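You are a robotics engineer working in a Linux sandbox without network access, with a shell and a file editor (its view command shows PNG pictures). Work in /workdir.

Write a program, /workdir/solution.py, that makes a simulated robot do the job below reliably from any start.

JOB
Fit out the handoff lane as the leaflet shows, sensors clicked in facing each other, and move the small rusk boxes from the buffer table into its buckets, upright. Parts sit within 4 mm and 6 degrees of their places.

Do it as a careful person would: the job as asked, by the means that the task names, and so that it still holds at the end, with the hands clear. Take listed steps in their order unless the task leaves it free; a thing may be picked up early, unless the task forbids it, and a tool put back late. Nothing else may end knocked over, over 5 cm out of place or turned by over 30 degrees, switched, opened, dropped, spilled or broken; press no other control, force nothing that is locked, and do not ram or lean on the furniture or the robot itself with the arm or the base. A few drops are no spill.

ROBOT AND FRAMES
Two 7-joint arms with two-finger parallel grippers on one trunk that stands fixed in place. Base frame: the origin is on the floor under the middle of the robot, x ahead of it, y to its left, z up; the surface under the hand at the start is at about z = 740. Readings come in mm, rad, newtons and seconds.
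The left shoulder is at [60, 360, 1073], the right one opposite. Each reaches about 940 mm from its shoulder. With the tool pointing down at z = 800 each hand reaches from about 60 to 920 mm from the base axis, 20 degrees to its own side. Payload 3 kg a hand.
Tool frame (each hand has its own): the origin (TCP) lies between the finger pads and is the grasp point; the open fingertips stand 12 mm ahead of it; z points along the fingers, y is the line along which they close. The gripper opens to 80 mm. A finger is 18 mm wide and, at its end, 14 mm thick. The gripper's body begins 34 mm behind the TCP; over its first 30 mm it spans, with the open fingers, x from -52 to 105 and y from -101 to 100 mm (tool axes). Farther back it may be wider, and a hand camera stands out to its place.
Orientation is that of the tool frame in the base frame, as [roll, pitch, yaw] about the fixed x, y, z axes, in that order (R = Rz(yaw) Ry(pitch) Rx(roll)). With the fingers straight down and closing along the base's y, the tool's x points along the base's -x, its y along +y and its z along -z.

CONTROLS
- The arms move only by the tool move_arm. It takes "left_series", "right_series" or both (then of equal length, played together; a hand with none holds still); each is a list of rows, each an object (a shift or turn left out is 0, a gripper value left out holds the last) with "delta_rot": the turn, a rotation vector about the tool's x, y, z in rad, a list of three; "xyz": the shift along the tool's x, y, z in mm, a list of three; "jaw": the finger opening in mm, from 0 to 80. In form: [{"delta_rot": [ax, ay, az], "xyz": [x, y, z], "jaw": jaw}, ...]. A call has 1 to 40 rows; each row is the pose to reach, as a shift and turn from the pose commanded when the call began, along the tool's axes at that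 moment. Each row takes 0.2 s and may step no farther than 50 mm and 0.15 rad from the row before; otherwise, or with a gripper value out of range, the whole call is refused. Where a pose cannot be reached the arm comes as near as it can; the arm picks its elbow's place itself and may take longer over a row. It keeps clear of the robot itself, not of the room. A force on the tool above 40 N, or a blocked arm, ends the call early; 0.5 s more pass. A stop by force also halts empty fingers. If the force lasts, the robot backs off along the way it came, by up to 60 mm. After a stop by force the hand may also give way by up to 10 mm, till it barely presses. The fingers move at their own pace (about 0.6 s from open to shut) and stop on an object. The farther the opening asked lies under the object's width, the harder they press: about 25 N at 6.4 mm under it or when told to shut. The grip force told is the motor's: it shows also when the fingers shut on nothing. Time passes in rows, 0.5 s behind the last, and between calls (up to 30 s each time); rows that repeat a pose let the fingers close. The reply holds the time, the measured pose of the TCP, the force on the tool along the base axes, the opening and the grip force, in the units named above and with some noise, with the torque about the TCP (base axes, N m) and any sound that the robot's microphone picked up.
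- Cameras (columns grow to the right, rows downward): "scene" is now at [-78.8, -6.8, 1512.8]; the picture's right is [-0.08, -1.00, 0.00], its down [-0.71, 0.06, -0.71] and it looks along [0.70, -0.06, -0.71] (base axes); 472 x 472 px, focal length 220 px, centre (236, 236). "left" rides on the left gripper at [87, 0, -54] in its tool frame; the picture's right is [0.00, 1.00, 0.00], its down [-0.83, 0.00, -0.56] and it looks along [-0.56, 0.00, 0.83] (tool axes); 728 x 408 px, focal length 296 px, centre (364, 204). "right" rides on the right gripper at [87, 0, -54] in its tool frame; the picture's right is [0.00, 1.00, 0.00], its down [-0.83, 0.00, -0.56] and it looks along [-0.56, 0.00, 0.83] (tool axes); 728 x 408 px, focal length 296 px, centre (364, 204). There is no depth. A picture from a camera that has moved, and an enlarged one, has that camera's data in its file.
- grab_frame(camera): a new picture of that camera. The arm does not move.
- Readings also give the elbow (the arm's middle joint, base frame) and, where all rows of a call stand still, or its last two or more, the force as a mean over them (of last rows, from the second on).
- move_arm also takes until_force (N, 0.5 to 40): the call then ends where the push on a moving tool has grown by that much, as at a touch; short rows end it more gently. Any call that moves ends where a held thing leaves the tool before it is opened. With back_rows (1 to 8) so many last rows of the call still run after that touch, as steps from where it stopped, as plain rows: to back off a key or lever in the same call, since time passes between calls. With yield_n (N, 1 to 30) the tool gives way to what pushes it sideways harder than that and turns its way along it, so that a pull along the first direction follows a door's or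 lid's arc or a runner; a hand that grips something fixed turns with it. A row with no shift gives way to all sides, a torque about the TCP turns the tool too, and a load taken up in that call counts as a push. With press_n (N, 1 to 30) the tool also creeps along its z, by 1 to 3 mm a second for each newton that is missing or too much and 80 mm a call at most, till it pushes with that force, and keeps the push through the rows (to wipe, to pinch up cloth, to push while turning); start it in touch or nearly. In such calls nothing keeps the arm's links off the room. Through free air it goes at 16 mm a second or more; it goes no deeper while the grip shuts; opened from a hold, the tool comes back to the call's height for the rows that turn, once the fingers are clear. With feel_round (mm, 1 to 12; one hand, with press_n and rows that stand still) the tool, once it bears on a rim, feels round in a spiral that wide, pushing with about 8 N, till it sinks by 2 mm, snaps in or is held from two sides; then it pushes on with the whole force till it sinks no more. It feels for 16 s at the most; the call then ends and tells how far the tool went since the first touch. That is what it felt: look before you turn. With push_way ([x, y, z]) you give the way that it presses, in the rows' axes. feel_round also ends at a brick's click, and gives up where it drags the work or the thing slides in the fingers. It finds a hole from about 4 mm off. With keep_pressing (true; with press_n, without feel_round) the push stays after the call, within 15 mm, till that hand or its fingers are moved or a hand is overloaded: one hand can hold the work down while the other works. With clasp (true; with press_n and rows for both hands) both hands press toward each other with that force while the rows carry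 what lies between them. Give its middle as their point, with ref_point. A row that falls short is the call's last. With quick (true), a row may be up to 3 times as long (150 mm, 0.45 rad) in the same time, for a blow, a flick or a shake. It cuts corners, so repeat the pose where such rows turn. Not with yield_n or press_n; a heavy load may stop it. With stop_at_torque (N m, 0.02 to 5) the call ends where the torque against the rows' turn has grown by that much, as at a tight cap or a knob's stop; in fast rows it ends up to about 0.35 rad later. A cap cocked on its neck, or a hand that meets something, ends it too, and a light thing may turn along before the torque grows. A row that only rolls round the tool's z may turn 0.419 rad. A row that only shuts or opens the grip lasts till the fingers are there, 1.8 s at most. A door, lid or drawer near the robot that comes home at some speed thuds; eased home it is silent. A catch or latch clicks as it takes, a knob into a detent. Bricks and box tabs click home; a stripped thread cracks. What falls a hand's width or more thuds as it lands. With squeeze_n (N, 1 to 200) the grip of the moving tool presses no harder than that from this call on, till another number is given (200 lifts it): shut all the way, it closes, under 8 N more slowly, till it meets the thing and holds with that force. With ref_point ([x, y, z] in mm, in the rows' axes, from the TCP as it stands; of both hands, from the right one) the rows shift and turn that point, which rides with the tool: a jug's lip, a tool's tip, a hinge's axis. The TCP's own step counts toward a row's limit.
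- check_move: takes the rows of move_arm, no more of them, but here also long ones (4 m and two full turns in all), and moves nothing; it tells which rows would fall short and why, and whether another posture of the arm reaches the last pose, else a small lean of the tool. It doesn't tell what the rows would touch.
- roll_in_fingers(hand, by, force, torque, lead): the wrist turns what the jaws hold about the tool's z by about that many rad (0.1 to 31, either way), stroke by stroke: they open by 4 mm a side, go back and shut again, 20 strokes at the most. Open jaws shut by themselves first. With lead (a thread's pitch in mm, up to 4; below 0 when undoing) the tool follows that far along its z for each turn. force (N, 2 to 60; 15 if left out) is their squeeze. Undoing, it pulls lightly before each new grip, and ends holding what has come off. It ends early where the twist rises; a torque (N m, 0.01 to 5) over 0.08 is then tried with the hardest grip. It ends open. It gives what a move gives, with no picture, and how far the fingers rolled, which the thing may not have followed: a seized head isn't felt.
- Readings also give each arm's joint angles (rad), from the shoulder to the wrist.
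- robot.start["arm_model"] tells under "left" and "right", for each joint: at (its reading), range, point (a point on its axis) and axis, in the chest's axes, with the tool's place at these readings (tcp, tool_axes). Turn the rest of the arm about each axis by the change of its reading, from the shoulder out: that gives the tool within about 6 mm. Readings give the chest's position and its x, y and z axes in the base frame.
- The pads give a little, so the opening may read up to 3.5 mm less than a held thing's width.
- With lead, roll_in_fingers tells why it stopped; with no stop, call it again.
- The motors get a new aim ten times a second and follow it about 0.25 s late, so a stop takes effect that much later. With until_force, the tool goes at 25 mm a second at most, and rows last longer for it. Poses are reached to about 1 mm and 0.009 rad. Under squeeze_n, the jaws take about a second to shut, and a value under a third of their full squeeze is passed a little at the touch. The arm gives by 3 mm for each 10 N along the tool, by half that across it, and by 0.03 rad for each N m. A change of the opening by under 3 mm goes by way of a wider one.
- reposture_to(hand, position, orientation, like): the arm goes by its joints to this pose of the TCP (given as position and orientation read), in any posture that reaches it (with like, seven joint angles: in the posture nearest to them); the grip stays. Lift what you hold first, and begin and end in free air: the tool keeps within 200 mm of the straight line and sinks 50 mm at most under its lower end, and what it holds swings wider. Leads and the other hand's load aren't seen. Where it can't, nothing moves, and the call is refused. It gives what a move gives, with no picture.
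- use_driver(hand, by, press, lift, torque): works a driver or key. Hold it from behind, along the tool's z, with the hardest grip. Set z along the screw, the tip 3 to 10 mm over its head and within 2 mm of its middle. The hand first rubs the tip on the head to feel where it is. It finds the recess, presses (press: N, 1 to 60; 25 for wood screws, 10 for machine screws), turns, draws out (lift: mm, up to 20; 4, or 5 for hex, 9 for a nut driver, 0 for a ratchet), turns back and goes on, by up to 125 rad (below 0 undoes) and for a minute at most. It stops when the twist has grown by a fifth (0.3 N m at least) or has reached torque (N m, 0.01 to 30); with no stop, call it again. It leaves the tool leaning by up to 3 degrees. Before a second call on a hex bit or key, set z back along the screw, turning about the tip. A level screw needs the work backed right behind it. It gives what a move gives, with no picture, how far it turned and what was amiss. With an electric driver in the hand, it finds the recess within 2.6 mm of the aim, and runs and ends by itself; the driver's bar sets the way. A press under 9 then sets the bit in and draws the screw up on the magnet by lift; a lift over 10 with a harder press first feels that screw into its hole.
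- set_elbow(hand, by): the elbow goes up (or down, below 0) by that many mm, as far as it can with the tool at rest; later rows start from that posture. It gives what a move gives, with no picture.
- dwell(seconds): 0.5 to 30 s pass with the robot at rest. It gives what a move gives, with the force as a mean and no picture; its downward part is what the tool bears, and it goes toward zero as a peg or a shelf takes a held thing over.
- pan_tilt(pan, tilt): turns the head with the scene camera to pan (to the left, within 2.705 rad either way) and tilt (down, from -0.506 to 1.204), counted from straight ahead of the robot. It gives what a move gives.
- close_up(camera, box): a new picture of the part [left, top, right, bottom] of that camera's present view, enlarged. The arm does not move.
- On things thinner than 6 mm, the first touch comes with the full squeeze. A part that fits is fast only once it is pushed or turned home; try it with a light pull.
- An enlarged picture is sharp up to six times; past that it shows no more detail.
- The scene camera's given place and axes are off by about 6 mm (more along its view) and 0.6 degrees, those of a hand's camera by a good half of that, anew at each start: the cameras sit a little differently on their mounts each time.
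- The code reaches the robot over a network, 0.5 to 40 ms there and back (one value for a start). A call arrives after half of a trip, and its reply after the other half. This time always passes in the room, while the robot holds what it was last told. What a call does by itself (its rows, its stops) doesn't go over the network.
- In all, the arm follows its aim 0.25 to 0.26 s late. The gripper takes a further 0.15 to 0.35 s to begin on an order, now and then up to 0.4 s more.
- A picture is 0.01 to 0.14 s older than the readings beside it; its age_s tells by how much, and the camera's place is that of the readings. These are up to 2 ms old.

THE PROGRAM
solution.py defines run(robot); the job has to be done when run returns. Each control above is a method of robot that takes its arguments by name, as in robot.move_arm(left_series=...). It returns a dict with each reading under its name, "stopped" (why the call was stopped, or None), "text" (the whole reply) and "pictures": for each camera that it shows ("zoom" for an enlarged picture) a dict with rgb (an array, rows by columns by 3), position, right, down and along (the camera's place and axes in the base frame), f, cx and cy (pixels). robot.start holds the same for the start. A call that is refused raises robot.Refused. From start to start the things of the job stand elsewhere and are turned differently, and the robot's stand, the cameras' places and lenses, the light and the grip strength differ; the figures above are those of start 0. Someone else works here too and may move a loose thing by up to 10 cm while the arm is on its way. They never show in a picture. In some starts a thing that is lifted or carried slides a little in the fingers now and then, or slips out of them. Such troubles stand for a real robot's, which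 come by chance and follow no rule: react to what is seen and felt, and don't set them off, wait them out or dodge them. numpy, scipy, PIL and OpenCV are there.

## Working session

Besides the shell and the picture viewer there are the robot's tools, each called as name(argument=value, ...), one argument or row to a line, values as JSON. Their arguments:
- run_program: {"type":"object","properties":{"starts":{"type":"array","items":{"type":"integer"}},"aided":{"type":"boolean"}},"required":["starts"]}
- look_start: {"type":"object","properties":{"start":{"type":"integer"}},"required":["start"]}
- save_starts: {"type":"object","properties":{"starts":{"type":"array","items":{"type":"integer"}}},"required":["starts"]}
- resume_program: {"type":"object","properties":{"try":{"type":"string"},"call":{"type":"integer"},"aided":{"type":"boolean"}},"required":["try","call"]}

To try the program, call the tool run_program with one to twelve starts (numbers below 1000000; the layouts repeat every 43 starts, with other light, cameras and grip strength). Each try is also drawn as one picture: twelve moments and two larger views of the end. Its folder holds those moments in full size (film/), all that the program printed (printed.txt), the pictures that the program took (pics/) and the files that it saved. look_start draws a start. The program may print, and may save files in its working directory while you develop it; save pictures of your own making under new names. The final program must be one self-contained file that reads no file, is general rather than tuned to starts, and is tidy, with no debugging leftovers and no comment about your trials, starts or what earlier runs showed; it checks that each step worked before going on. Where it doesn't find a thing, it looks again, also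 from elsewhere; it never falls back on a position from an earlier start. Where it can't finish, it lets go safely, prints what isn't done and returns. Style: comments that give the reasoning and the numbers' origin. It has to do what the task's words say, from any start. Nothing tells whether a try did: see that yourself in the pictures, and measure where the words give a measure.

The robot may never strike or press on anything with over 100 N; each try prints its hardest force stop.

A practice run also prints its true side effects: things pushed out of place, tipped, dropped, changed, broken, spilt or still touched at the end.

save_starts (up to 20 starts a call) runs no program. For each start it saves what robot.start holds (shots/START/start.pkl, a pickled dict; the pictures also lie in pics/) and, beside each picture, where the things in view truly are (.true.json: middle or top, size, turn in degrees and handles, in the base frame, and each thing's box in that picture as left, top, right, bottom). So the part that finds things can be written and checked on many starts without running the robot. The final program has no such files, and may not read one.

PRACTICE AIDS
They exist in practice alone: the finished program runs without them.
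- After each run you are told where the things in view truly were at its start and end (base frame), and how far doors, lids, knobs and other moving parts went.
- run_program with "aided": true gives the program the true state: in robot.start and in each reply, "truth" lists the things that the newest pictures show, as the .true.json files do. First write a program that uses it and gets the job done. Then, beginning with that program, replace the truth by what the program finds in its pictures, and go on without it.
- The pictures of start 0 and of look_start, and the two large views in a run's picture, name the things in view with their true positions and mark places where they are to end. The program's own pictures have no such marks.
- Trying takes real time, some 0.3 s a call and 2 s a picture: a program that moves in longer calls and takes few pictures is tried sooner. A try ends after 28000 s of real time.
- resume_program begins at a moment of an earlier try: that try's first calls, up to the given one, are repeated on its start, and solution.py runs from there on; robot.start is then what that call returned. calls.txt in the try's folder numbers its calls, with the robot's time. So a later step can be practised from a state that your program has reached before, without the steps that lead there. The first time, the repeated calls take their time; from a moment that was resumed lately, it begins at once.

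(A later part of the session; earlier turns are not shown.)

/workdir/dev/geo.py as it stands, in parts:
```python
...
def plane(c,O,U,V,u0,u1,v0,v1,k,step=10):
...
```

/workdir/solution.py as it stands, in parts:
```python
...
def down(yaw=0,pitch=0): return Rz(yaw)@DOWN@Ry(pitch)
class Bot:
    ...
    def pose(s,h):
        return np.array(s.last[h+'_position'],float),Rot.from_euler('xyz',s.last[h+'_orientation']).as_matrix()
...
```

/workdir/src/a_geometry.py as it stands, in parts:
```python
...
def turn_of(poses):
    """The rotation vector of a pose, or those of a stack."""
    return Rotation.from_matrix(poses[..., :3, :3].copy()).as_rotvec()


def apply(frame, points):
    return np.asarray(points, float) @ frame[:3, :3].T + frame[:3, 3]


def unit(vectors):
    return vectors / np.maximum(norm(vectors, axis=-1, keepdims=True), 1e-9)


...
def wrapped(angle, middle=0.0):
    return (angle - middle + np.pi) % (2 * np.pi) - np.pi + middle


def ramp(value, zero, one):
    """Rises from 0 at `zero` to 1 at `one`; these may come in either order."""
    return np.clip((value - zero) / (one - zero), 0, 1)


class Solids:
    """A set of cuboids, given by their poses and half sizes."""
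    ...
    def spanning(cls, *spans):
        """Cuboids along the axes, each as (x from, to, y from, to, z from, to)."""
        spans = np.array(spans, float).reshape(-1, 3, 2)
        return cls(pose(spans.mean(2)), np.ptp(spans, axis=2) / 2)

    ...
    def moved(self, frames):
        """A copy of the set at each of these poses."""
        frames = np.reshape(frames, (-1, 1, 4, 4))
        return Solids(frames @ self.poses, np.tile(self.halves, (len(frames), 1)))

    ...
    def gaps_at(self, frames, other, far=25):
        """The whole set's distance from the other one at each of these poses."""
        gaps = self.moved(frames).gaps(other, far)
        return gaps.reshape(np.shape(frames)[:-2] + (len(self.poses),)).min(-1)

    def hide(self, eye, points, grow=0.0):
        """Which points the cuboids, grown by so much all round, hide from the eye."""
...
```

View /tmp/m1.png

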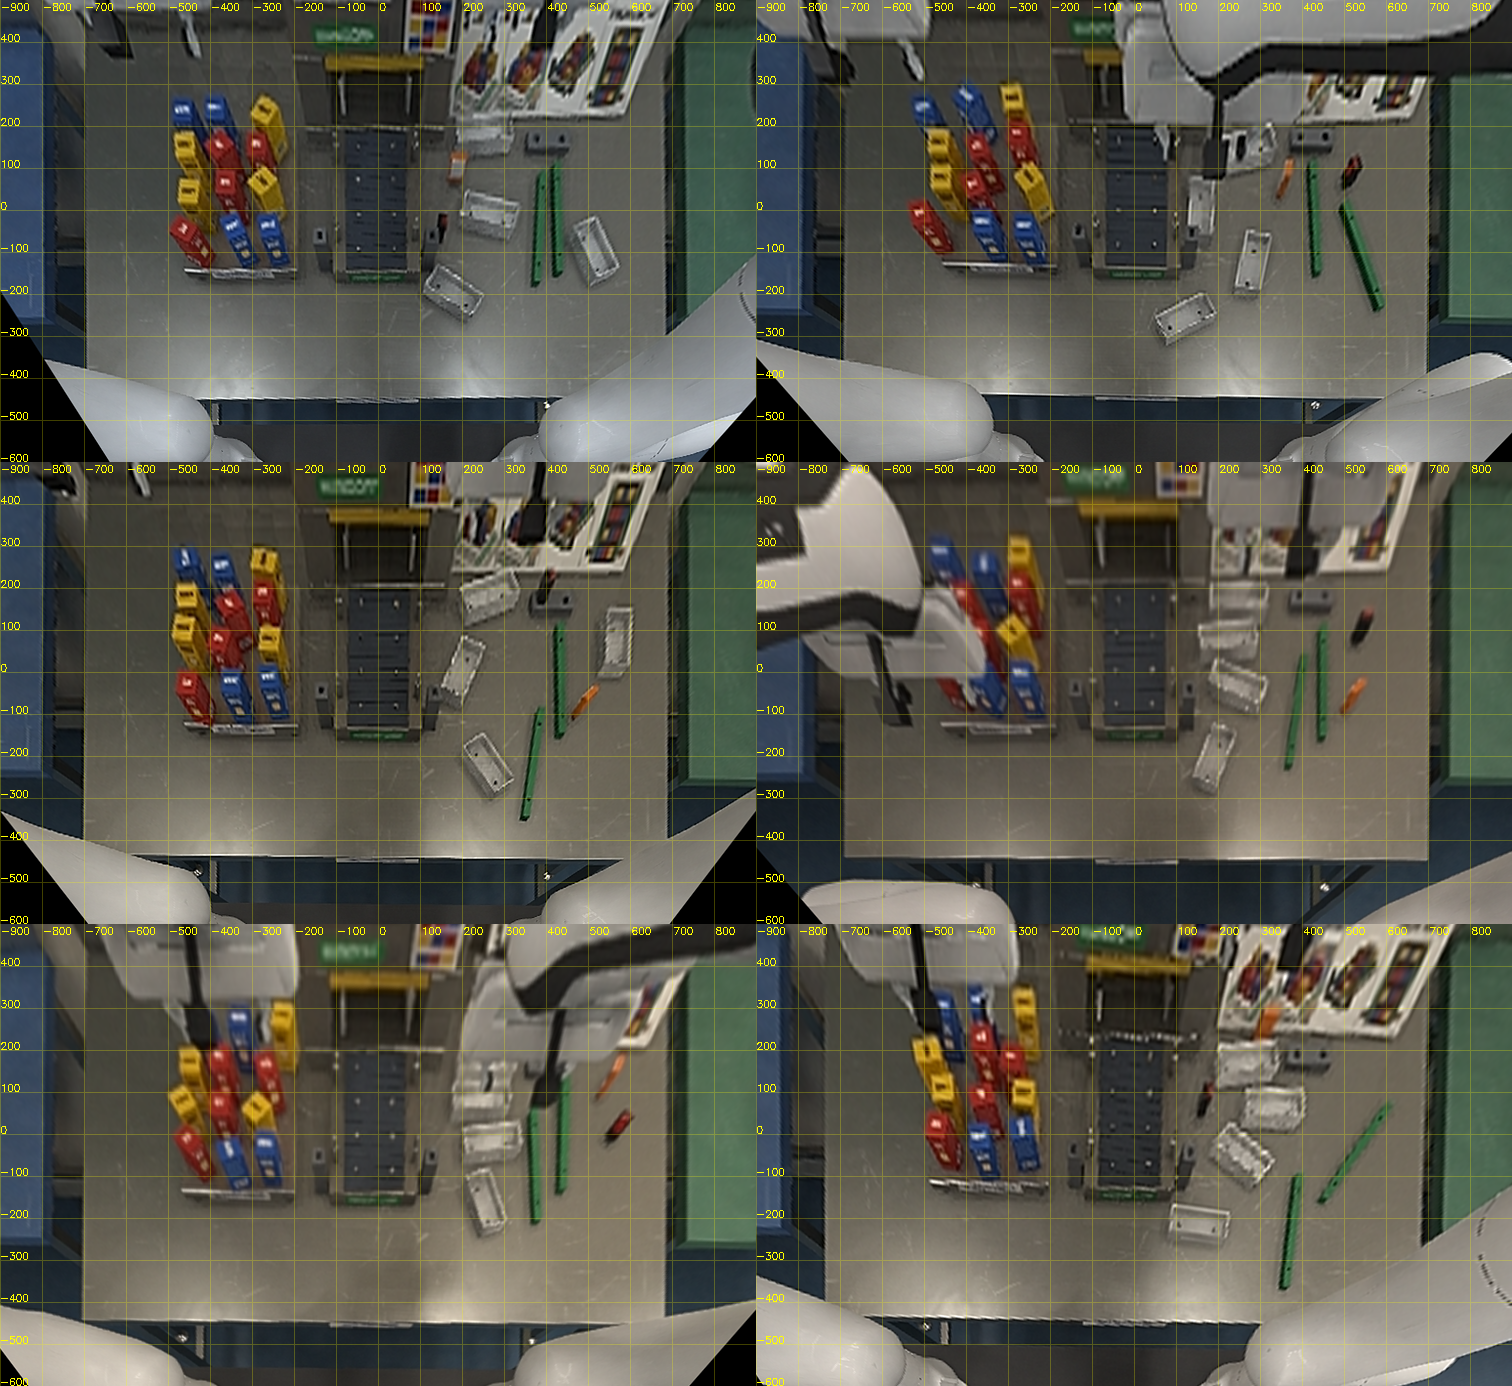

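```bash
cd /workdir; cat > src/b_models.py <<'EOF'


# ------------------------------------------------------------- the cell and its parts
# The sizes were measured in calibrated hand-camera pictures. The lane, the machine, the
# leaflet's stand, the sensor holder and the buffer table are built onto one bench.

BENCH, BELT = 740.0, 780.0            # heights; the buffer table is level with the belt
ROWS = (117.0, 39.0, -39.0, -117.0)   # x of the pairs of studs, from the machine end on
RAIL_Y, RAIL_Z = 87.0, 814.0          # the rails lie on the shoulders of four posts
SOCKET_X, SOCKET_Y, SOCKET_Z = -117.0, 122.0, 820.0
BENCH_AREA = (-445, 400, -695, 695)
BUFFER_AREA = (-162, 162, 188, 450)
LANE_AREA = (-160, 160, -100, 100)
LEAFLET = pose((233.4, 0, BENCH), Y * np.radians(30))  # its face is this frame's plane x = 0

STUDS = [(x, y) for x in ROWS for y in (40, -40)]
POSTS = [(x, y) for x in (90, -90) for y in (RAIL_Y, -RAIL_Y)]
SOCKETS = [(SOCKET_X, y) for y in (SOCKET_Y, -SOCKET_Y)]


def column(x, y, half_x, half_y, bottom, top):
    return x - half_x, x + half_x, y - half_y, y + half_y, bottom, top


FIXTURES = Solids.spanning(
    (*BENCH_AREA, 600, BENCH), (*LANE_AREA, BENCH, BELT), (*BUFFER_AREA, BENCH, BELT),
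    (161, 500, -153, 153, BENCH, 1016),       # the machine
    (185, 500, -125, 125, 1016, 1150),        # its film roll
    column(165, -410, 20, 50, BENCH, 757),    # the sensor holder
    *(column(*at, 3.5, 3.5, BELT, 788) for at in STUDS),
    *(column(*at, 7, 7, BELT, RAIL_Z) for at in POSTS),
    *(column(*at, 3, 3, RAIL_Z, 832) for at in POSTS),
    *(column(*at, 17, 14, BENCH, SOCKET_Z) for at in SOCKETS),
) + Solids.spanning((0, 60, -600, -170, 0, 312)).moved(LEAFLET)

# The hand behind the fingers, in the tool frame.
PALM = Solids.spanning(
    (-19, 19, -102, 102, -64, -34), (-32, 32, -104, 104, -110, -64),   # gripper body
    (-52, -29, -16, 16, -79, -43),                                     # its plug
    (-46, 46, -46, 46, -300, -107), (-30, 30, -90, 0, -150, -110),     # wrist
    (19, 85, -8, 8, -100, -68),                                        # camera stalk
) + Solids.spanning((-13, 13, -13, 13, -13, 13)).moved(pose((93, 0, -65.5), Y * -0.6))
CAMERA = pose((86.7, 0, -53.7), Y * -0.5971) @ pose(turn=Z * np.pi / 2)  # as designed
PAD_HALF, PAD_TIP, PAD_HEEL = 9.0, 12.0, -5.0


def fingers(jaw):
    """Both fingers at this opening: 14 mm thick at the tip, slanting out to 26 mm."""
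    tiers = ((PAD_HALF, 16.5, 4, PAD_TIP), (10, 21, -8, 4), (10.5, 26, -34, -8))
    return Solids.spanning(*(
        column(0, side * (jaw + thick) / 2, half, thick / 2, back, front)
        for half, thick, back, front in tiers for side in (1, -1)))


def line(start, end, spacing=5.0):
    """Samples of a straight edge, as pairs of point and direction; corners are left out."""
    start, along = np.array(start, float), np.subtract(end, start)
    count = int(np.clip(norm(along) / spacing, 3, 30))
    points = start + along * (np.arange(count)[:, None] + 0.7) / (count + 0.4)
    return np.stack([points, np.tile(unit(along), (count, 1))], axis=1)


def ring(x, y, z, radius, count=12):
    """Samples of a level circle."""
    turns = pose(turn=np.outer(np.arange(count) * 2 * np.pi / count, Z))
    return np.stack([turns[:, :3, 0] * radius + (x, y, z), turns[:, :3, 1]], axis=1)


def outline(span, spacing=5.0):
    """Samples of the edges of a cuboid, or of a rectangle where the span is flat."""
    corners = sorted(set(itertools.product(*np.reshape(span, (3, 2)))))
    return np.vstack([line(a, b, spacing) for a, b in itertools.combinations(corners, 2)
                      if np.count_nonzero(np.subtract(a, b)) == 1])


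def surface(span, count=4):
    """A grid of points on each face of a cuboid, or on a rectangle where the span is flat."""
    span = np.reshape(span, (3, 2)).astype(float)
    inner = [np.linspace(low, high, 2 * count + 1)[1::2] for low, high in span]
    points = [point for k in range(3) if np.all(np.delete(np.ptp(span, axis=1), k) > 0)
              for point in itertools.product(*inner[:k], span[k], *inner[k + 1:])]
    return np.unique(points, axis=0)


# The lane's sharp edges: socket mouths, stud heads, the belt's sides and its slat joints.
LANE_EDGES = np.vstack(
    [outline(column(*at, 17, 14, SOCKET_Z, SOCKET_Z), 2) for at in SOCKETS]
    + [outline(column(*at, 8.5, 5.4, SOCKET_Z, SOCKET_Z), 2) for at in SOCKETS]
    + [line((-150, y, BELT), (150, y, BELT)) for y in (69, -69)]
    + [line((x, -65, BELT), (x, 65, BELT), 14) for x in range(-130, 131, 26)])


class Grips:
    """All ways to hold a part across one pair of its faces, with what speaks against each.

    `span` is the slab between the pads and `axis` the way across it. The tool's poses, in
    the part's frame, come from a grid of points on the face and directions in its plane.
    """

    def __init__(self, kind, axis, span, cost):
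        span = np.reshape(span, (3, 2)).astype(float)
        middle, halves = span.mean(1), np.ptp(span, axis=1) / 2
        self.width, self.across = 2 * halves[axis], np.eye(3)[axis]
        self.hand = PALM + fingers(self.width + 6)
        ticks = [self.ticks(half) for half in halves]
        ticks[axis] = [0]
        points = middle + np.array(list(itertools.product(*ticks)))
        level = [pose(turn=Z * turn) for turn in np.pi / 2 * np.array([(1, 3), (0, 2)][axis])]
        leans = pose(turn=np.outer(np.radians(np.arange(0, 360, 7.5)), Y))
        tools = (pose(points)[:, None, None] @ np.array(level)[:, None] @ leans).reshape(-1, 4, 4)

        pad = surface((-PAD_HALF, PAD_HALF, 0, 0, PAD_HEEL, PAD_TIP), 5)
        pads = pad @ tools[:, :3, :3].swapaxes(1, 2) + tools[:, None, :3, 3]
        depth = np.delete(halves - abs(pads - middle), axis, axis=2).min(2)
        cover = (depth > 0).mean(1)
        in_camera = kind.marks @ inv(tools @ CAMERA)[:, :3].swapaxes(1, 2)
        in_sight = (abs(in_camera[..., :2]) < in_camera[..., 2:] * (1.1, 0.6)).all(2).any(1)
        usable = (cover > 0.45) & in_sight
        usable[usable] = self.hand.gaps_at(tools[usable], kind.solids, 3) > 2
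        # A pad well inside the face forgives a slide; a grip over the middle does not sag.
        lever = norm((tools[:, :3, 3] - kind.middle)[:, :2], axis=1)
        costs = cost + 2 * (1 - cover) + 1.5 * ramp(depth.mean(1), 14, 0) + lever / 40
        self.tools, self.costs = tools[usable], costs[usable]

    @staticmethod
    def ticks(half):
        """Grid lines across a face: closer together near its borders."""
        inward = np.array([0, 3, 6, 10, 14, 19, 40, 60, 80, 95, 110])
        inward = inward[inward < half - 2]
        return np.unique(np.r_[0, half - inward, inward - half])


class Kind:
    """A kind of part. Its frame has the origin under its middle as it stands upright.

    core: the span of its main cuboid; extra: further spans, such as a tenon
    paint: (colour, points) that tell it from other things
    faces: (axis, span, cost) for each way to take it between the pads
    marks: points of which one must show when it is held, to fix its place in the hand
    """

    def __init__(self, name, colour, core, faces, spans=None, edges=(), paint=(), marks=None,
                 turns=(0, np.pi)):
        self.name, self.colour = name, colour
        self.core = Solids.spanning(core)
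        self.middle = self.core.poses[0, :3, 3]
        self.solids = Solids.spanning(*(spans or [core]))
        self.edges = np.vstack([outline(core), *edges])
        self.paint = [(colour, surface(core)), *paint]
        self.marks = np.array([(*mark, 1) for mark in marks or [self.middle]], float)
        self.twins = pose(turn=np.outer(turns, Z))   # turns that leave it looking the same
        self.grips = [Grips(self, *face) for face in faces]


def box_kind(colour):
    core = (-24, 24, -20, 20, 0, 75)
    return Kind(colour + " box", colour, core, [(0, core, 0), (1, core, 0)])


def bucket_kind():
    core = (-28.5, 28.5, -65, 65, 0, 33)
    sides = [column(x, 0, 1, 65, 10, 33) for x in (27.5, -27.5)]
    ends = [column(0, y, 28.5, 1, 10, 33) for y in (64, -64)]
    faces = [(0, core, 0)] + [(0, side, 0) for side in sides] + [(1, end, 0) for end in ends]
    edges = [outline(column(0, 0, 26.5, 63, 33, 33)), outline(column(0, 0, 26.5, 63, 10, 10)),
             ring(0, 40, 10, 4.15), ring(0, -40, 10, 4.15)]
    return Kind("bucket", "grey", core, faces, [core[:5] + (10,)] + sides + ends, edges)


def rail_kind():
    core = (-130, 130, -8, 8, 0, 20)
    holes = [(90, 0, 20), (-90, 0, 20)]
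    return Kind("rail", "green", core, [(1, core, 0)],
                edges=[ring(*hole, 3.5, 20) for hole in holes], marks=holes)


def sensor_kind(name, colour, core, front, patches):
    """A sensor looks along its x; `front` is its lens or plate, and it stands on a tenon."""
    tenon = (-5, 5, -8, 8, 0, 14)
    thickened = (core[0], front[1], *core[2:])
    return Kind(name, colour, core, [(1, core, 0), (0, thickened, 1.5)], [core, front, tenon],
                [outline(tenon, 2), outline(core, 2)] + [outline(span, 2) for _, span in patches],
                [(shade, surface(span)) for shade, span in patches], turns=(0,))


BOXES = {colour: box_kind(colour) for colour in ("red", "yellow", "blue")}
BUCKET, RAIL = bucket_kind(), rail_kind()
EYE = sensor_kind("eye", "black", (-10, 10, -15, 15, 14, 58), (10, 12, -10, 10, 32.5, 52.5),
                  [("red", (1, 9, -9, 9, 58.2, 58.2))])
REFLECTOR = sensor_kind("reflector", "orange", (-6, 6, -18, 18, 14, 64), (6, 7.5, -15, 15, 24, 60),
                        [("grey", (7.5, 7.5, -15, 15, 24, 60))])
EOF
cat > src/d_arm.py <<'EOF'


# ------------------------------------------------------------------------------- arms

DOWN = pose(turn=Y * np.pi)   # fingers down, closing along y, the camera on the near side
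# Link lengths, from robot.start["arm_model"]: shoulder to elbow, elbow to wrist, the wrist's
# offset from the tool's axis and its distance behind the TCP; and the angle by which the
# forearm's axis points below the line from elbow to wrist.
UPPER_ARM, FOREARM, WRIST_OFFSET, WRIST_BACK, FOREARM_KINK = 326.6, 392.8, 88.0, 207.0, 0.212
ROW_SHIFT, ROW_TURN = 45.0, 0.135   # a tenth under what one row may step


def aimed(position, heading=0.0, pitch=0.0):
    """A tool pose with this heading; a pitch above 0 swings the fingers back from it."""
    return pose(position, np.multiply.outer(heading, Z)) @ DOWN @ pose(
        turn=np.multiply.outer(pitch, Y))


def lean_of(tools):
    """The angle between the fingers and straight down."""
    return np.arccos(np.clip(-tools[..., 2, 2], -1, 1))


class Arm:
    """One arm with its hand camera. `readings` is the latest reply, shared by both arms."""

    def __init__(self, robot, side, readings):
        self.robot, self.side, self.readings = robot, side, readings
        model = robot.start["arm_model"][side]
        self.shoulder = np.add(robot.start["chest position"], model["point"][0])
        low, high = model["range"][6]
        self.mid_roll = (low + high) / 2 * (1 if side == "left" else -1)   # mirrored joints
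        self.max_roll = (high - low) / 2
        self.lane = pose()      # the lane's frame in this arm's readings
        self.mount = CAMERA     # the camera in the tool frame

    @property
    def tool(self):
        turn = Rotation.from_euler("xyz", self.readings[self.side + "_orientation"])
        return inv(self.lane) @ pose(self.readings[self.side + "_position"], turn.as_rotvec())

    @property
    def jaw(self):
        return self.readings[self.side + "_grip_width"]

    @property
    def force(self):
        return np.array(self.readings[self.side + "_contact_force"]) @ self.lane[:3, :3]

    def posture(self, tools):
        """Spare reach, wrist bend and wrist roll at these poses, with the elbow upright.

        The wrist lies off the tool's axis on the forearm's side, and the forearm's direction
        follows from the wrist's place; a few rounds settle the two.
        """
        tools = self.lane @ tools
        along = tools[..., :3, 2]
        flange = tools[..., :3, 3] - WRIST_BACK * along - self.shoulder
        outward = forearm = unit(flange * (1, 1, 0))
        for _ in range(5):
            offset = unit(forearm - dot(forearm, along)[..., None] * along)
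            wrist = flange - WRIST_OFFSET * offset
            span = norm(wrist, axis=-1)
            cosine = (span ** 2 + FOREARM ** 2 - UPPER_ARM ** 2) / (2 * span * FOREARM)
            dip = np.arccos(np.clip(cosine, -1, 1)) + FOREARM_KINK - np.arcsin(wrist[..., 2] / span)
            forearm = unit(wrist * (1, 1, 0)) * np.cos(dip)[..., None] - Z * np.sin(dip)[..., None]
        bend = np.arccos(dot(forearm, along)) * (dot(offset, outward) > 0.2)
        ahead = -tools[..., :3, 0]
        roll = np.arctan2(dot(np.cross(ahead, offset), along), dot(offset, ahead))
        spare = np.minimum(UPPER_ARM + FOREARM - span, span - 230)   # 230: the elbow's stop
        return spare, bend, wrapped(roll, self.mid_roll)

    def strain(self, tools, ease=1.0):
        """A cost for each pose: infinite near the end of reach, a straight wrist or the
        wrist's stops, and growing toward them. A smaller `ease` narrows those margins."""
        spare, bend, roll = self.posture(tools)
        slack = self.max_roll - abs(roll - self.mid_roll)
        cost = ramp(spare, 30, 0) + ramp(bend, 0.7, 0.3) + ramp(slack, 0.6, 0.2) + abs(roll) / 20
        return np.where((spare > 6 * ease) & (bend > 0.35 * ease) & (slack > 0.25 * ease),
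                        cost, np.inf)

    def coordinates(self, tool):
        """Position, heading and lean, with the heading counted the way the wrist can turn."""
        turn = tool @ inv(DOWN)
        heading = np.arctan2(turn[1, 0] - turn[0, 1], turn[0, 0] + turn[1, 1])
        lean = turn_of(pose(turn=-Z * heading) @ turn)
        outward = tool[:3, 3] - apply(inv(self.lane), self.shoulder)
        expected = np.arctan2(outward[1], outward[0]) + self.posture(tool)[2]
        return np.r_[tool[:3, 3], wrapped(heading, expected), lean[:2]]

    def path(self, start, end, step=ROW_SHIFT):
        """Rows from one pose to another, with a soft start and stop.

        Heading and lean change apart, so a part that is upright at both ends stays so.
        """
        start, end = self.coordinates(start), self.coordinates(end)
        way = end - start
        count = int(np.ceil(max(norm(way[:3]) / step, (abs(way[3]) + norm(way[4:])) / ROW_TURN)))
        steps = np.r_[0.3, 0.7, np.ones(count - 2), 0.7, 0.3] if count > 1 else np.ones(2)
        rows = start + np.outer(np.cumsum(steps) / steps.sum(), way)
        leans = np.c_[rows[:, 4:], np.zeros(len(rows))]
        return pose(rows[:, :3], np.outer(rows[:, 3], Z)) @ pose(turn=leans) @ DOWN

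    def play(self, tools, jaw=None, **options):
        """Moves through these poses; tells whether that went through without a stop.

        The rows count from the measured pose, so each call takes out the last one's error.
        """
        for first in range(0, len(tools), 40):
            steps = inv(self.tool) @ np.array(tools[first:first + 40])
            rows = [{"xyz": step[:3, 3].tolist(), "delta_rot": turn_of(step).tolist()}
                    for step in steps]
            if jaw is not None:
                rows[0]["jaw"] = float(np.clip(jaw, 0, 80))
            self.readings.update(self.robot.move_arm(**{self.side + "_series": rows}, **options))
            if self.readings["stopped"]:
                return False
        return True

    def move(self, tool, step=ROW_SHIFT, jaw=None, **options):
        return self.play(self.path(self.tool, tool, step), jaw, **options)
EOF
cat > dev/build.py <<'EOF'
"""build.py [tail files...] : src/*.py (+ dev tails) -> solution.py"""
import sys,glob
txt=''.join(open(f).read() for f in sorted(glob.glob('/workdir/src/*.py')))
open('/workdir/dev/sol.py','w').write(txt)
for t in sys.argv[1:]: txt+='\n\n'+open(t).read()
open('/workdir/solution.py','w').write(txt)
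EOF
python dev/build.py; cat > /tmp/t.py <<'EOF'
import sys,time,pickle,glob; sys.path.insert(0,'dev')
t=time.time()
from sol import *
print(time.time()-t)
np.set_printoptions(suppress=True,precision=3,linewidth=200)
for k in [*BOXES.values(),BUCKET,RAIL,EYE,REFLECTOR]: print(k.name,len(k.edges),[len(g.tools) for g in k.grips])
print(CAMERA)
class R: start=pickle.load(open('shots/0/start.pkl','rb'))
for f in sorted(glob.glob('runs/006_start0/??.pkl')+glob.glob('runs/007_start0/h[0-4].pkl')):
    r=pickle.load(open(f,'rb'))['reading']; h='left' if '/l' in f else 'right'
    a=Arm(R,h,r); q=r[h+'_joint angles']
    print(f[-6:],np.array(a.posture(a.tool)),q[5],q[6],a.coordinates(a.tool), abs(a.path(a.tool,a.tool)[-1]-a.tool).max().round(6))
EOF
python /tmp/t.py
```

```text
4.722070932388306
red box 128 [6212, 7016]
yellow box 128 [6212, 7016]
blue box 128 [6212, 7016]
bucket 336 [6982, 442, 442, 234, 232]
rail 188 [4956]
eye 366 [4998, 6328]
reflector 422 [2987, 7090]
[[  0.     -0.827  -0.562  86.7  ]
 [  1.      0.      0.      0.   ]
 [  0.     -0.562   0.827 -53.7  ]
 [  0.      0.      0.      1.   ]]
l0.pkl [97.74   1.127  0.511] 1.126 0.588 [642.2     0.9   958.1    -0.004  -0.001   0.098] 0.0
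l1.pkl [140.545   0.886   2.123] 0.894 2.073 [600.3   -38.4   957.6     1.569   0.004   0.099] 0.0
l2.pkl [174.501   0.954  -0.991] 0.965 -0.925 [600.     68.9   957.1    -1.567  -0.004   0.099] 0.0
l3.pkl [107.734   1.443   0.079] 1.443 0.066 [ 667.2    299.9   1022.6     -0.002   -0.003    0.298] 0.0
l4.pkl [157.349   0.609   0.148] 0.607 0.15 [542.5   299.4   956.1    -0.001   0.004  -0.098] 0.0
l5.pkl [192.88    0.979  -1.572] 0.979 -1.588 [ 650.6    419.2   1017.4     -1.567   -0.002    0.103] 0.0
l6.pkl [198.352   0.71    0.988] 0.723 1.021 [ 550.4    -51.1   1029.6      0.002    0.001   -0.354] 0.0
l7.pkl [143.427   0.856  -0.678] 0.85 -0.653 [ 719.4    179.3   1075.3     -0.799    0.002   -0.298] 0.0
r0.pkl [88.946  1.353  0.025] 1.353 -0.049 [ 706.3   -379.9    943.6     -0.      -0.001    0.298] 0.0
r1.pkl [217.437   0.832  -1.551] 0.84 1.504 [ 639.8   -301.9    958.      -1.568   -0.001    0.103] 0.0
v0.pkl [135.968   1.131  -0.52 ] 1.127 0.586 [574.8    -0.1   949.7     0.002  -0.      0.199] 0.0
v1.pkl [11.559  1.666 -0.46 ] 1.66 0.515 [678.4     0.6   935.4     0.      0.002   0.394] 0.0
v2.pkl [200.745   0.876   1.053] 0.895 -0.951 [ 600.1   -120.1    938.2      1.57     0.004    0.103] 0.0
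v3.pkl [98.516  1.314  0.742] 1.37 -0.644 [599.5    -5.3   933.5     1.566  -0.001   0.45 ] 0.0
v4.pkl [154.734   0.827  -2.091] 0.831 2.07 [600.     19.    938.3    -1.571  -0.002   0.101] 0.0
v5.pkl [201.187   0.587  -0.   ] 0.588 0.023 [ 530.8   -105.4    934.9      0.5     -0.004   -0.1  ] 0.0
v6.pkl [191.285   0.813   1.473] 0.831 -1.417 [ 648.7   -182.4    929.7      1.998    0.002    0.202] 0.0
h0.pkl [158.914   0.849  -0.53 ] 0.85 0.485 [ 450.4   -130.2   1000.       0.002    0.001   -0.   ] 0.0
h1.pkl [159.709   0.854   1.039] 0.853 -1.058 [ 450.2   -130.2    999.9      1.571    0.004    0.002] 0.0
h2.pkl [159.743   0.854   1.039] 0.853 -1.058 [ 450.2   -130.2   1000.       1.571    0.004    0.002] 0.0
h3.pkl [159.743   0.854   1.039] 0.853 -1.058 [ 450.2   -130.2   1000.       1.571    0.004    0.002] 0.0
h4.pkl [116.216   1.363   2.573] 1.349 -2.574 [ 449.9   -130.     999.8      1.565    0.004   -1.398] 0.0
```

```bash
cd /workdir; cat > src/c_vision.py <<'EOF'


# ----------------------------------------------------------------------------- vision

# Hue (middle and half width, degrees) and least saturation of the printed colours, wide
# enough for the cameras' colour casts and for faces in shade.
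HUES = {"red": (2, 14, 0.5), "orange": (22, 11, 0.55), "yellow": (42, 12, 0.6),
        "green": (135, 25, 0.35), "blue": (221, 14, 0.45)}


class View:
    """A picture, its camera's pose, and the fingers that stand in it."""

    def __init__(self, picture, camera, hand=NOTHING):
        self.rgb = np.asarray(picture["rgb"], np.float32)
        self.focal = picture["f"]
        self.centre = np.array([picture["cx"], picture["cy"]]) - 0.5   # as a pixel's index
        self.size = np.array(self.rgb.shape[1::-1])
        self.camera, self.hand = camera, hand
        self.layers = {}

    @property
    def eye(self):
        return self.camera[:3, 3]

    def pixels(self, points, frame=None):
        """Where points fall in the picture; those behind the camera fall far outside it."""
        local = apply(inv(self.camera) if frame is None else frame, points)
        depth = local[..., 2:]
        return np.where(depth > 10, local[..., :2] / np.maximum(depth, 10) * self.focal
                        + self.centre, -1e4)

    def inside(self, pixels, margin=3):
        return ((pixels > margin) & (pixels < self.size - 1 - margin)).all(-1)

    def shows(self, points, others=NOTHING):
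        """Which points are in the picture and hidden neither by the fingers nor by `others`."""
        return (self.inside(self.pixels(points)) & ~self.hand.hide(self.eye, points, 1.0)
                & ~others.hide(self.eye, points, -0.4))

    def tones(self, blur):
        """The blurred picture on a log scale, where an edge is as strong in shade as in light."""
        blur = 0.6 * 1.5 ** round(np.log(max(blur / 0.6, 1)) / np.log(1.5))
        if blur not in self.layers:
            self.layers[blur] = np.log(cv2.GaussianBlur(self.rgb, (0, 0), blur) + 25)
        return self.layers[blur]

    def colour(self, name):
        """How much each pixel has this colour, from 0 to 1."""
        if name not in self.layers:
            smooth = cv2.GaussianBlur(self.rgb, (0, 0), 0.8) + 2
            hue, saturation, value = cv2.split(cv2.cvtColor(smooth, cv2.COLOR_RGB2HSV))
            if name in HUES:
                middle, width, least = HUES[name]
                off = abs((hue - middle + 180) % 360 - 180)
                share = ramp(off, width + 3, width - 3) * ramp(saturation, least - 0.1, least)
            elif name == "belt":   # bluer than the steel that fills most of the picture
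                blueness = np.log(smooth[..., 2] / smooth[..., 0])
                share = (ramp(blueness - np.median(blueness), 0.08, 0.2)
                         * ramp(saturation, 0.55, 0.45))
            elif name == "black":
                share = ramp(value, 75, 50)
            else:
                share = ramp(saturation, 0.45, 0.3) * ramp(value, 35, 55)
            self.layers[name] = share.astype(np.float32)
        return self.layers[name]

    def clear(self):
        """1 where the picture shows the room, 0 where it shows the fingers."""
        if "clear" not in self.layers:
            mask = np.ones(self.rgb.shape[:2], np.float32)
            for corners in self.pixels(self.hand.corners()):
                cv2.fillConvexPoly(mask, cv2.convexHull(corners.astype(np.int32)), 0)
            self.layers["clear"] = cv2.erode(mask, np.ones((9, 9)), borderValue=0)
        return self.layers["clear"]


def sample(layer, pixels):
    """A layer's values at a 2-D array of pixels."""
    return cv2.remap(layer, pixels.astype(np.float32), None, cv2.INTER_LINEAR)


def rectangles(views, area, height, size, colour, cell=2.0, count=12):
    """Likely places of a level rectangle at this height, best first, as (score, pose).

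    Every view is laid onto that plane, where only edges that really lie in it coincide.
    Edges are kept as vectors of twice their angle, so that texture averages to nothing.
    """
    margin = max(size) / 2 + 4 * cell
    xs, ys = (np.arange(low - margin, high + margin, cell / 2) for low, high in (area[:2], area[2:]))
    plane = np.dstack([*np.meshgrid(xs, ys), np.full((len(ys), len(xs)), height)])
    total = np.zeros(plane.shape[:2] + (4,), np.float32)
    for view in views:
        pixels = view.pixels(plane)
        tones = sample(view.tones(0.6), pixels)
        gx, gy = (cv2.Sobel(tones, -1, *order, scale=1 / 8) for order in ((1, 0), (0, 1)))
        along, skew, power = (cv2.GaussianBlur(layer.mean(2), (0, 0), 1.2) for layer in
                              (gx * gx - gy * gy, 2 * gx * gy, gx * gx + gy * gy))
        power += 0.015 ** 2   # the slope of the grain; clearly steeper edges all count alike
        layers = np.dstack([along / power, skew / power, sample(view.colour(colour), pixels),
                            np.ones_like(power)])
        total += layers * sample(view.clear(), pixels)[..., None]
    maps = (total[..., :3] / np.maximum(total[..., 3:], 1))[::2, ::2]

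    long, short = (max(2, round(side / cell)) for side in size)
    half = int(norm(maps.shape[:2]) / 2)
    middle = (np.array(maps.shape[1::-1]) - 1) / 2
    found = []
    for angle in np.linspace(0, np.pi, int(np.clip(1.5 * max(long, short), 24, 90)), False):
        turn = pose(turn=Z * angle)[:2, :2]
        warp = np.c_[turn, middle - turn @ (half, half)]
        turned = cv2.warpAffine(maps, warp, (2 * half, 2 * half),
                                flags=cv2.INTER_LINEAR | cv2.WARP_INVERSE_MAP)
        across = turned[..., 0] * float(np.cos(2 * angle)) + turned[..., 1] * float(np.sin(2 * angle))
        ends, flanks = cv2.blur(across, (1, short | 1)), cv2.blur(-across, (long | 1, 1))
        sides = [np.roll(layer, way * round(side / cell / 2), axis)
                 for layer, side, axis in ((ends, size[0], 1), (flanks, size[1], 0)) for way in (1, -1)]
        filled = cv2.blur(turned[..., 2], (long | 1, short | 1))
        score = (sum(sides) + np.minimum.reduce(sides)) / 5 * np.minimum(filled / 0.6, 1)
        for row, col in np.argwhere((score > 0.2) & (score == cv2.dilate(score, np.ones((7, 7))))):
            x, y = warp @ (col, row, 1) * cell + (xs[0], ys[0])
            if area[0] < x < area[1] and area[2] < y < area[3]:
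                found.append((float(score[row, col]), x, y, angle))
    best = []
    for score, x, y, angle in sorted(found, reverse=True):
        if len(best) < count and all(norm(at[:2, 3] - (x, y)) > min(size) / 2 for _, at in best):
            best.append((score, pose((x, y, height), Z * angle)))
    return best
EOF
python dev/build.py; cat > /tmp/t.py <<'EOF'
import sys,time,pickle,glob; sys.path.insert(0,'dev')
from sol import *
np.set_printoptions(suppress=True,precision=3,linewidth=200)
LC=[(665,0),(645,85),(670,-45),(665,55),(705,5),(730,45),(655,0),(770,100),(667,-15),(672,10),(712,-80),(680,-110)]
ims=[]
for i in range(12):
    s=pickle.load(open(f'shots/{i}/start.pkl','rb')); p=s['pictures']['scene']
    T=pose(p['position']); T[:3,:3]=np.array([p['right'],p['down'],p['along']]).T
    v=View(p,T); t=time.time()
    r=rectangles([v],(450,950,-300,300),780,(310,138),'belt',8,3)
    print(i,LC[i],round(time.time()-t,2),[(round(a,2),b[:2,3].round(),turn_of(b)[2].round(2)) for a,b in r])
    ims.append((v.colour('belt')*255).astype(np.uint8))
cv2.imwrite('/tmp/m1.png',cv2.resize(np.vstack([np.hstack(ims[k:k+4]) for k in(0,4,8)]),None,fx=.7,fy=.7))
EOF
python /tmp/t.py
```

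```text
0 (665, 0) 0.27 [(0.72, array([651.,   5.]), np.float64(0.0)), (0.37, array([787.,   5.]), np.float64(0.0))]
1 (645, 85) 0.18 [(0.72, array([639.,  80.]), np.float64(3.09))]
2 (670, -45) 0.2 [(0.72, array([667., -51.]), np.float64(0.0)), (0.38, array([811., -51.]), np.float64(0.0))]
3 (665, 55) 0.19 [(0.62, array([659.,  45.]), np.float64(0.0)), (0.24, array([558.,  38.]), np.float64(0.11))]
4 (705, 5) 0.18 [(0.79, array([699.,   5.]), np.float64(0.0)), (0.42, array([844.,   5.]), np.float64(3.09))]
5 (730, 45) 0.19 [(0.57, array([723.,  45.]), np.float64(0.0)), (0.29, array([867.,  45.]), np.float64(0.0))]
6 (655, 0) 0.21 [(0.67, array([651.,  -3.]), np.float64(0.0)), (0.29, array([795.,  -3.]), np.float64(0.0))]
7 (770, 100) 0.19 [(0.65, array([771.,  93.]), np.float64(0.0)), (0.34, array([912.,  90.]), np.float64(3.09)), (0.26, array([843.,  93.]), np.float64(0.0))]
8 (667, -15) 0.21 [(0.59, array([659., -19.]), np.float64(0.0)), (0.32, array([794., -16.]), np.float64(3.09))]
9 (672, 10) 0.2 [(0.65, array([667.,   5.]), np.float64(0.0)), (0.32, array([803.,  13.]), np.float64(0.0))]
10 (712, -80) 0.21 [(0.59, array([699., -67.]), np.float64(0.0)), (0.25, array([843., -67.]), np.float64(0.0))]
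11 (680, -110) 0.21 [(0.52, array([691., -99.]), np.float64(0.0)), (0.21, array([835., -99.]), np.float64(0.0))]
```

```bash
cd /workdir; ls runs/007_start0/pics | head -12; ls runs/007_start0/pics | wc -l; cat > src/e_cell.py <<'EOF'


# ------------------------------------------------------------ getting about and looking

TRAVEL_GAP = 14.0   # kept from everything while travelling; the arm tracks to about 3 mm
CAMERA_TILT = 0.597   # between the hand camera's axis and the fingers


class Trouble(Exception):
    """A step did not work; the text says how."""


def raised(frame, by):
    return pose(np.multiply.outer(by, Z)) @ frame


class Cell:
    """The two arms and what is known of the bench: moving without touching, and looking."""

    def __init__(self, robot):
        self.robot = robot
        readings = dict(robot.start)
        self.left, self.right = self.arms = [Arm(robot, side, readings) for side in ("left", "right")]
        self.parts = []
        self.parked = set()
        # Until the parts are mapped, the hands stay above the tallest of them.
        self.unmapped = Solids.spanning((*BENCH_AREA, BENCH, BELT + 80))

    def loose_solids(self, *but):
        return sum((part.solids for part in self.parts if part not in but and not part.lost), NOTHING)

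    def obstacles(self, *but):
        return FIXTURES + self.unmapped + self.loose_solids(*but)

    def route(self, arm, start, goal, body, obstacles):
        """Waypoints of a free way between two tool poses, or None; low ways come first."""
        def drawn_back(tool):
            return pose(X * min(0, -120 - tool[0, 3])) @ tool

        def straightened(tool):
            return aimed(drawn_back(tool)[:3, 3], arm.coordinates(tool)[3])

        def free(waypoints):
            tools = np.vstack([start[None]] + [arm.path(a, b, 12) for a, b in
                                               zip([start] + waypoints, waypoints)])
            if np.isinf(arm.strain(tools[1:], ease=0.4)).any():
                return False
            # The ends may be tighter than TRAVEL_GAP; the gap must open on leaving them.
            gaps = body.gaps_at(tools, obstacles, TRAVEL_GAP)
            steps = norm(np.diff(tools[:, :2, 3], axis=0), axis=1) + 100 * norm(
                np.diff(tools[:, :3, 0], axis=0), axis=1)
            opening = 0.15 * np.r_[0, np.cumsum(steps)]
            need = np.minimum(gaps[0] + opening, gaps[-1] + opening[-1] - opening)
            return np.all(gaps > np.minimum(need, TRAVEL_GAP) - 1)

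        if free([goal]):
            return [goal]
        for detour, lift in itertools.product((None, drawn_back, straightened), (0, 20, 45, 75, 110, 160)):
            height = max(start[2, 3], goal[2, 3]) + lift
            up, over = (raised(tool, height - tool[2, 3]) for tool in (start, goal))
            waypoints = [up] + ([detour(up), detour(over)] if detour else []) + [over, goal]
            waypoints = [b for a, b in zip([start] + waypoints, waypoints) if abs(a - b).max() > 1e-3]
            if waypoints and free(waypoints):
                return waypoints
        return None

    def travel(self, arm, goal, jaw=None, part=None):
        """Takes a hand, with the part that it holds, to a pose; the other one makes way."""
        for other in self.arms:
            if other is not arm and not self.parking:
                self.park(other)
        self.parked.discard(arm)
        body = PALM + fingers(max(arm.jaw, jaw or 0))
        if part:
            body += part.kind.solids.moved(part.in_hand)
        waypoints = self.route(arm, arm.tool, goal, body, self.obstacles(part))
        if waypoints is None:
            raise Trouble("no free way for the %s hand" % arm.side)
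        for waypoint in waypoints:
            if not arm.move(waypoint, jaw=jaw):
                raise Trouble("the %s arm stopped: %s" % (arm.side, arm.readings["stopped"]))
        if norm((inv(goal) @ arm.tool)[:3, 3]) > 10:
            raise Trouble("the %s hand fell short" % arm.side)

    parking = False

    def park(self, arm):
        """Puts a hand high up beside its shoulder, out of the other one's way."""
        if arm not in self.parked:
            side = np.sign(arm.shoulder[1])
            self.parking = True
            self.travel(arm, inv(arm.lane) @ aimed(arm.shoulder + (370, 130 * side, -10)))
            self.parking = False
            self.parked.add(arm)

    def viewpoint(self, arm, target, distance, heading=0.0, slope=0.3):
        """A free tool pose from which the camera looks at the target, as near as can be to
        the wished distance, heading and slope (from straight down); with its cost."""
        turns, slopes, scales = np.array(list(itertools.product(
            np.linspace(-2, 2, 17), np.linspace(0, 0.75, 6), (1, 1.25, 1.6, 2.2)))).T
        tools = aimed(target, heading + turns, CAMERA_TILT - slope - slopes)
        tools[:, :3, 3] -= tools[:, :3, :3] @ CAMERA[:3, 3]
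        tools[:, :3, 3] -= (tools @ CAMERA)[:, :3, 2] * distance * scales[:, None]
        costs = abs(turns) + 2 * slopes + 2 * (scales - 1) + arm.strain(tools, ease=1.5)
        costs[(PALM + fingers(80)).gaps_at(tools, self.obstacles()) < 20] = np.inf
        return tools[np.argmin(costs)], costs.min()

    def look(self, arm, target, distance, heading=0.0, slope=0.3):
        tool, cost = self.viewpoint(arm, target, distance, heading, slope)
        if np.isinf(cost):
            raise Trouble("the %s camera cannot get a view" % arm.side)
        self.travel(arm, tool, jaw=80)
        return arm.view()
EOF
cat >> src/d_arm.py <<'EOF'

    def view(self, points=None):
        """A picture from the hand camera, enlarged about these points if any are given."""
        tool = self.tool
        camera, hand = tool @ self.mount, fingers(self.jaw).moved(tool)
        if points is None:
            picture = self.robot.grab_frame(camera=self.side)["pictures"][self.side]
        else:
            lens = View(self.robot.start["pictures"][self.side], camera)
            pixels = np.clip(lens.pixels(points), 0, lens.size)
            # A sixth of the picture is the most that stays sharp; the rest is margin.
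            half = lens.size / 2 * np.clip(((np.ptp(pixels, axis=0) + 30) / lens.size).max(), 0.2, 1)
            middle = np.clip((pixels.min(0) + pixels.max(0)) / 2, half, lens.size - half)
            box = np.round(np.r_[middle - half, middle + half]).astype(int).tolist()
            picture = self.robot.close_up(camera=self.side, box=box)["pictures"]["zoom"]
        return View(picture, camera, hand)
EOF
cat > dev/rec.py <<'EOF'
import pickle as _pk, time as _tm, traceback as _tb
np.set_printoptions(suppress=True, precision=3, linewidth=200)
class Recorder:
    def __init__(s, robot):
        s.r = robot; s.start = robot.start; s.Refused = robot.Refused
        s.log = [('start', {}, s.strip(robot.start))]
    def strip(s, o):
        o = dict(o); o['pictures'] = {k: {a: b for a, b in p.items() if a != 'rgb'} for k, p in o.get('pictures', {}).items()}
        return o
    def __getattr__(s, name):
        def call(**kw):
            try: o = getattr(s.r, name)(**kw)
            except s.r.Refused as e:
                print('REFUSED', name, e); raise
            s.log.append((name, kw, s.strip(o))); return o
        return call
    def note(s, **kw): s.log[-1][2].setdefault('note', {}).update(kw)
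    def dump(s): _pk.dump(s.log, open('log.pkl', 'wb'))
EOF
cat > dev/x1.py <<'EOF'
def coarse_lane(robot, c):
    p = robot.grab_frame(camera='scene')['pictures']['scene']
    T = pose(p['position']); T[:3, :3] = np.array([p['right'], p['down'], p['along']]).T
    s, at = rectangles([View(p, T)], (450, 950, -300, 300), 780, (310, 138), 'belt', 8, 1)[0]
    lane = pose((*at[:2, 3], 0), Z * wrapped(2 * turn_of(at)[2]) / 2)
    for a in c.arms: a.lane = lane
    print('scene', s, lane[:2, 3])
def run(robot):
    robot = Recorder(robot)
    try:
        c = Cell(robot)
        coarse_lane(robot, c)
        for arm in (c.left, c.right):
            sg = 1 if arm is c.left else -1
            v = c.look(arm, (-40, 0, BELT), 280, 0, 0.3); robot.note(tag='lane')
            s, at = rectangles([v], (-40, 40, -40, 40), 780, (310, 138), 'belt', 2, 1)[0]
            arm.lane = arm.lane @ pose((*at[:2, 3], 0), Z * wrapped(2 * turn_of(at)[2]) / 2)
            print(arm.side, s, arm.lane[:2, 3], turn_of(arm.lane)[2]); robot.note(lane=arm.lane)
            S = {k: (SOCKET_X, k * SOCKET_Y, SOCKET_Z) for k in (1, -1)}
            for target, dist, head, slope, zooms in (((-117, 0, 820), 180, 0, 0.3, (1, -1)), (S[sg], 170, sg * 1.0, 0.5, (sg,)),
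                    (S[-sg], 170, -sg * 1.8, 0.5, (-sg,)), ((-117, 0, 820), 190, 0, 0.95, (1, -1))):
                c.look(arm, target, dist, head, slope); robot.note(tag='cal')
                for k in zooms:
                    arm.view(CORNERS * (20, 20, 0) + S[k]); robot.note(tag='calz')
            if arm is c.left:
                for x, y, h in ((-80, 320, 0), (80, 320, 0), (0, 320, -1.5)):
                    c.look(arm, (x, y, 855), 230, h, 0.3); robot.note(tag='buffer')
            else:
                for x, y in ((-230, -150), (-180, -470), (100, -480), (80, -230)):
                    c.look(arm, (x, y, 760), 300, 0, 0.3); robot.note(tag='bench')
                c.look(arm, apply(LEAFLET, (0, -385, 150)), 330, 0, 0.9); robot.note(tag='leaflet')
                arm.view(apply(LEAFLET, CORNERS * (0, 55, 70) + (0, -535, 75))); robot.note(tag='panel')
                c.look(arm, (160, -100, 955), 250, 0, 1.1); robot.note(tag='card')
    except Exception:
        _tb.print_exc()
    robot.dump()
EOF
python dev/build.py dev/rec.py dev/x1.py; python -c "import solution"
```

```text
000_left.json
000_left.png
000_right.json
000_right.png
000_scene.json
000_scene.png
006_left.json
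006_left.png
007_zoom.json
007_zoom.png
008_right.json
008_right.png
76
```

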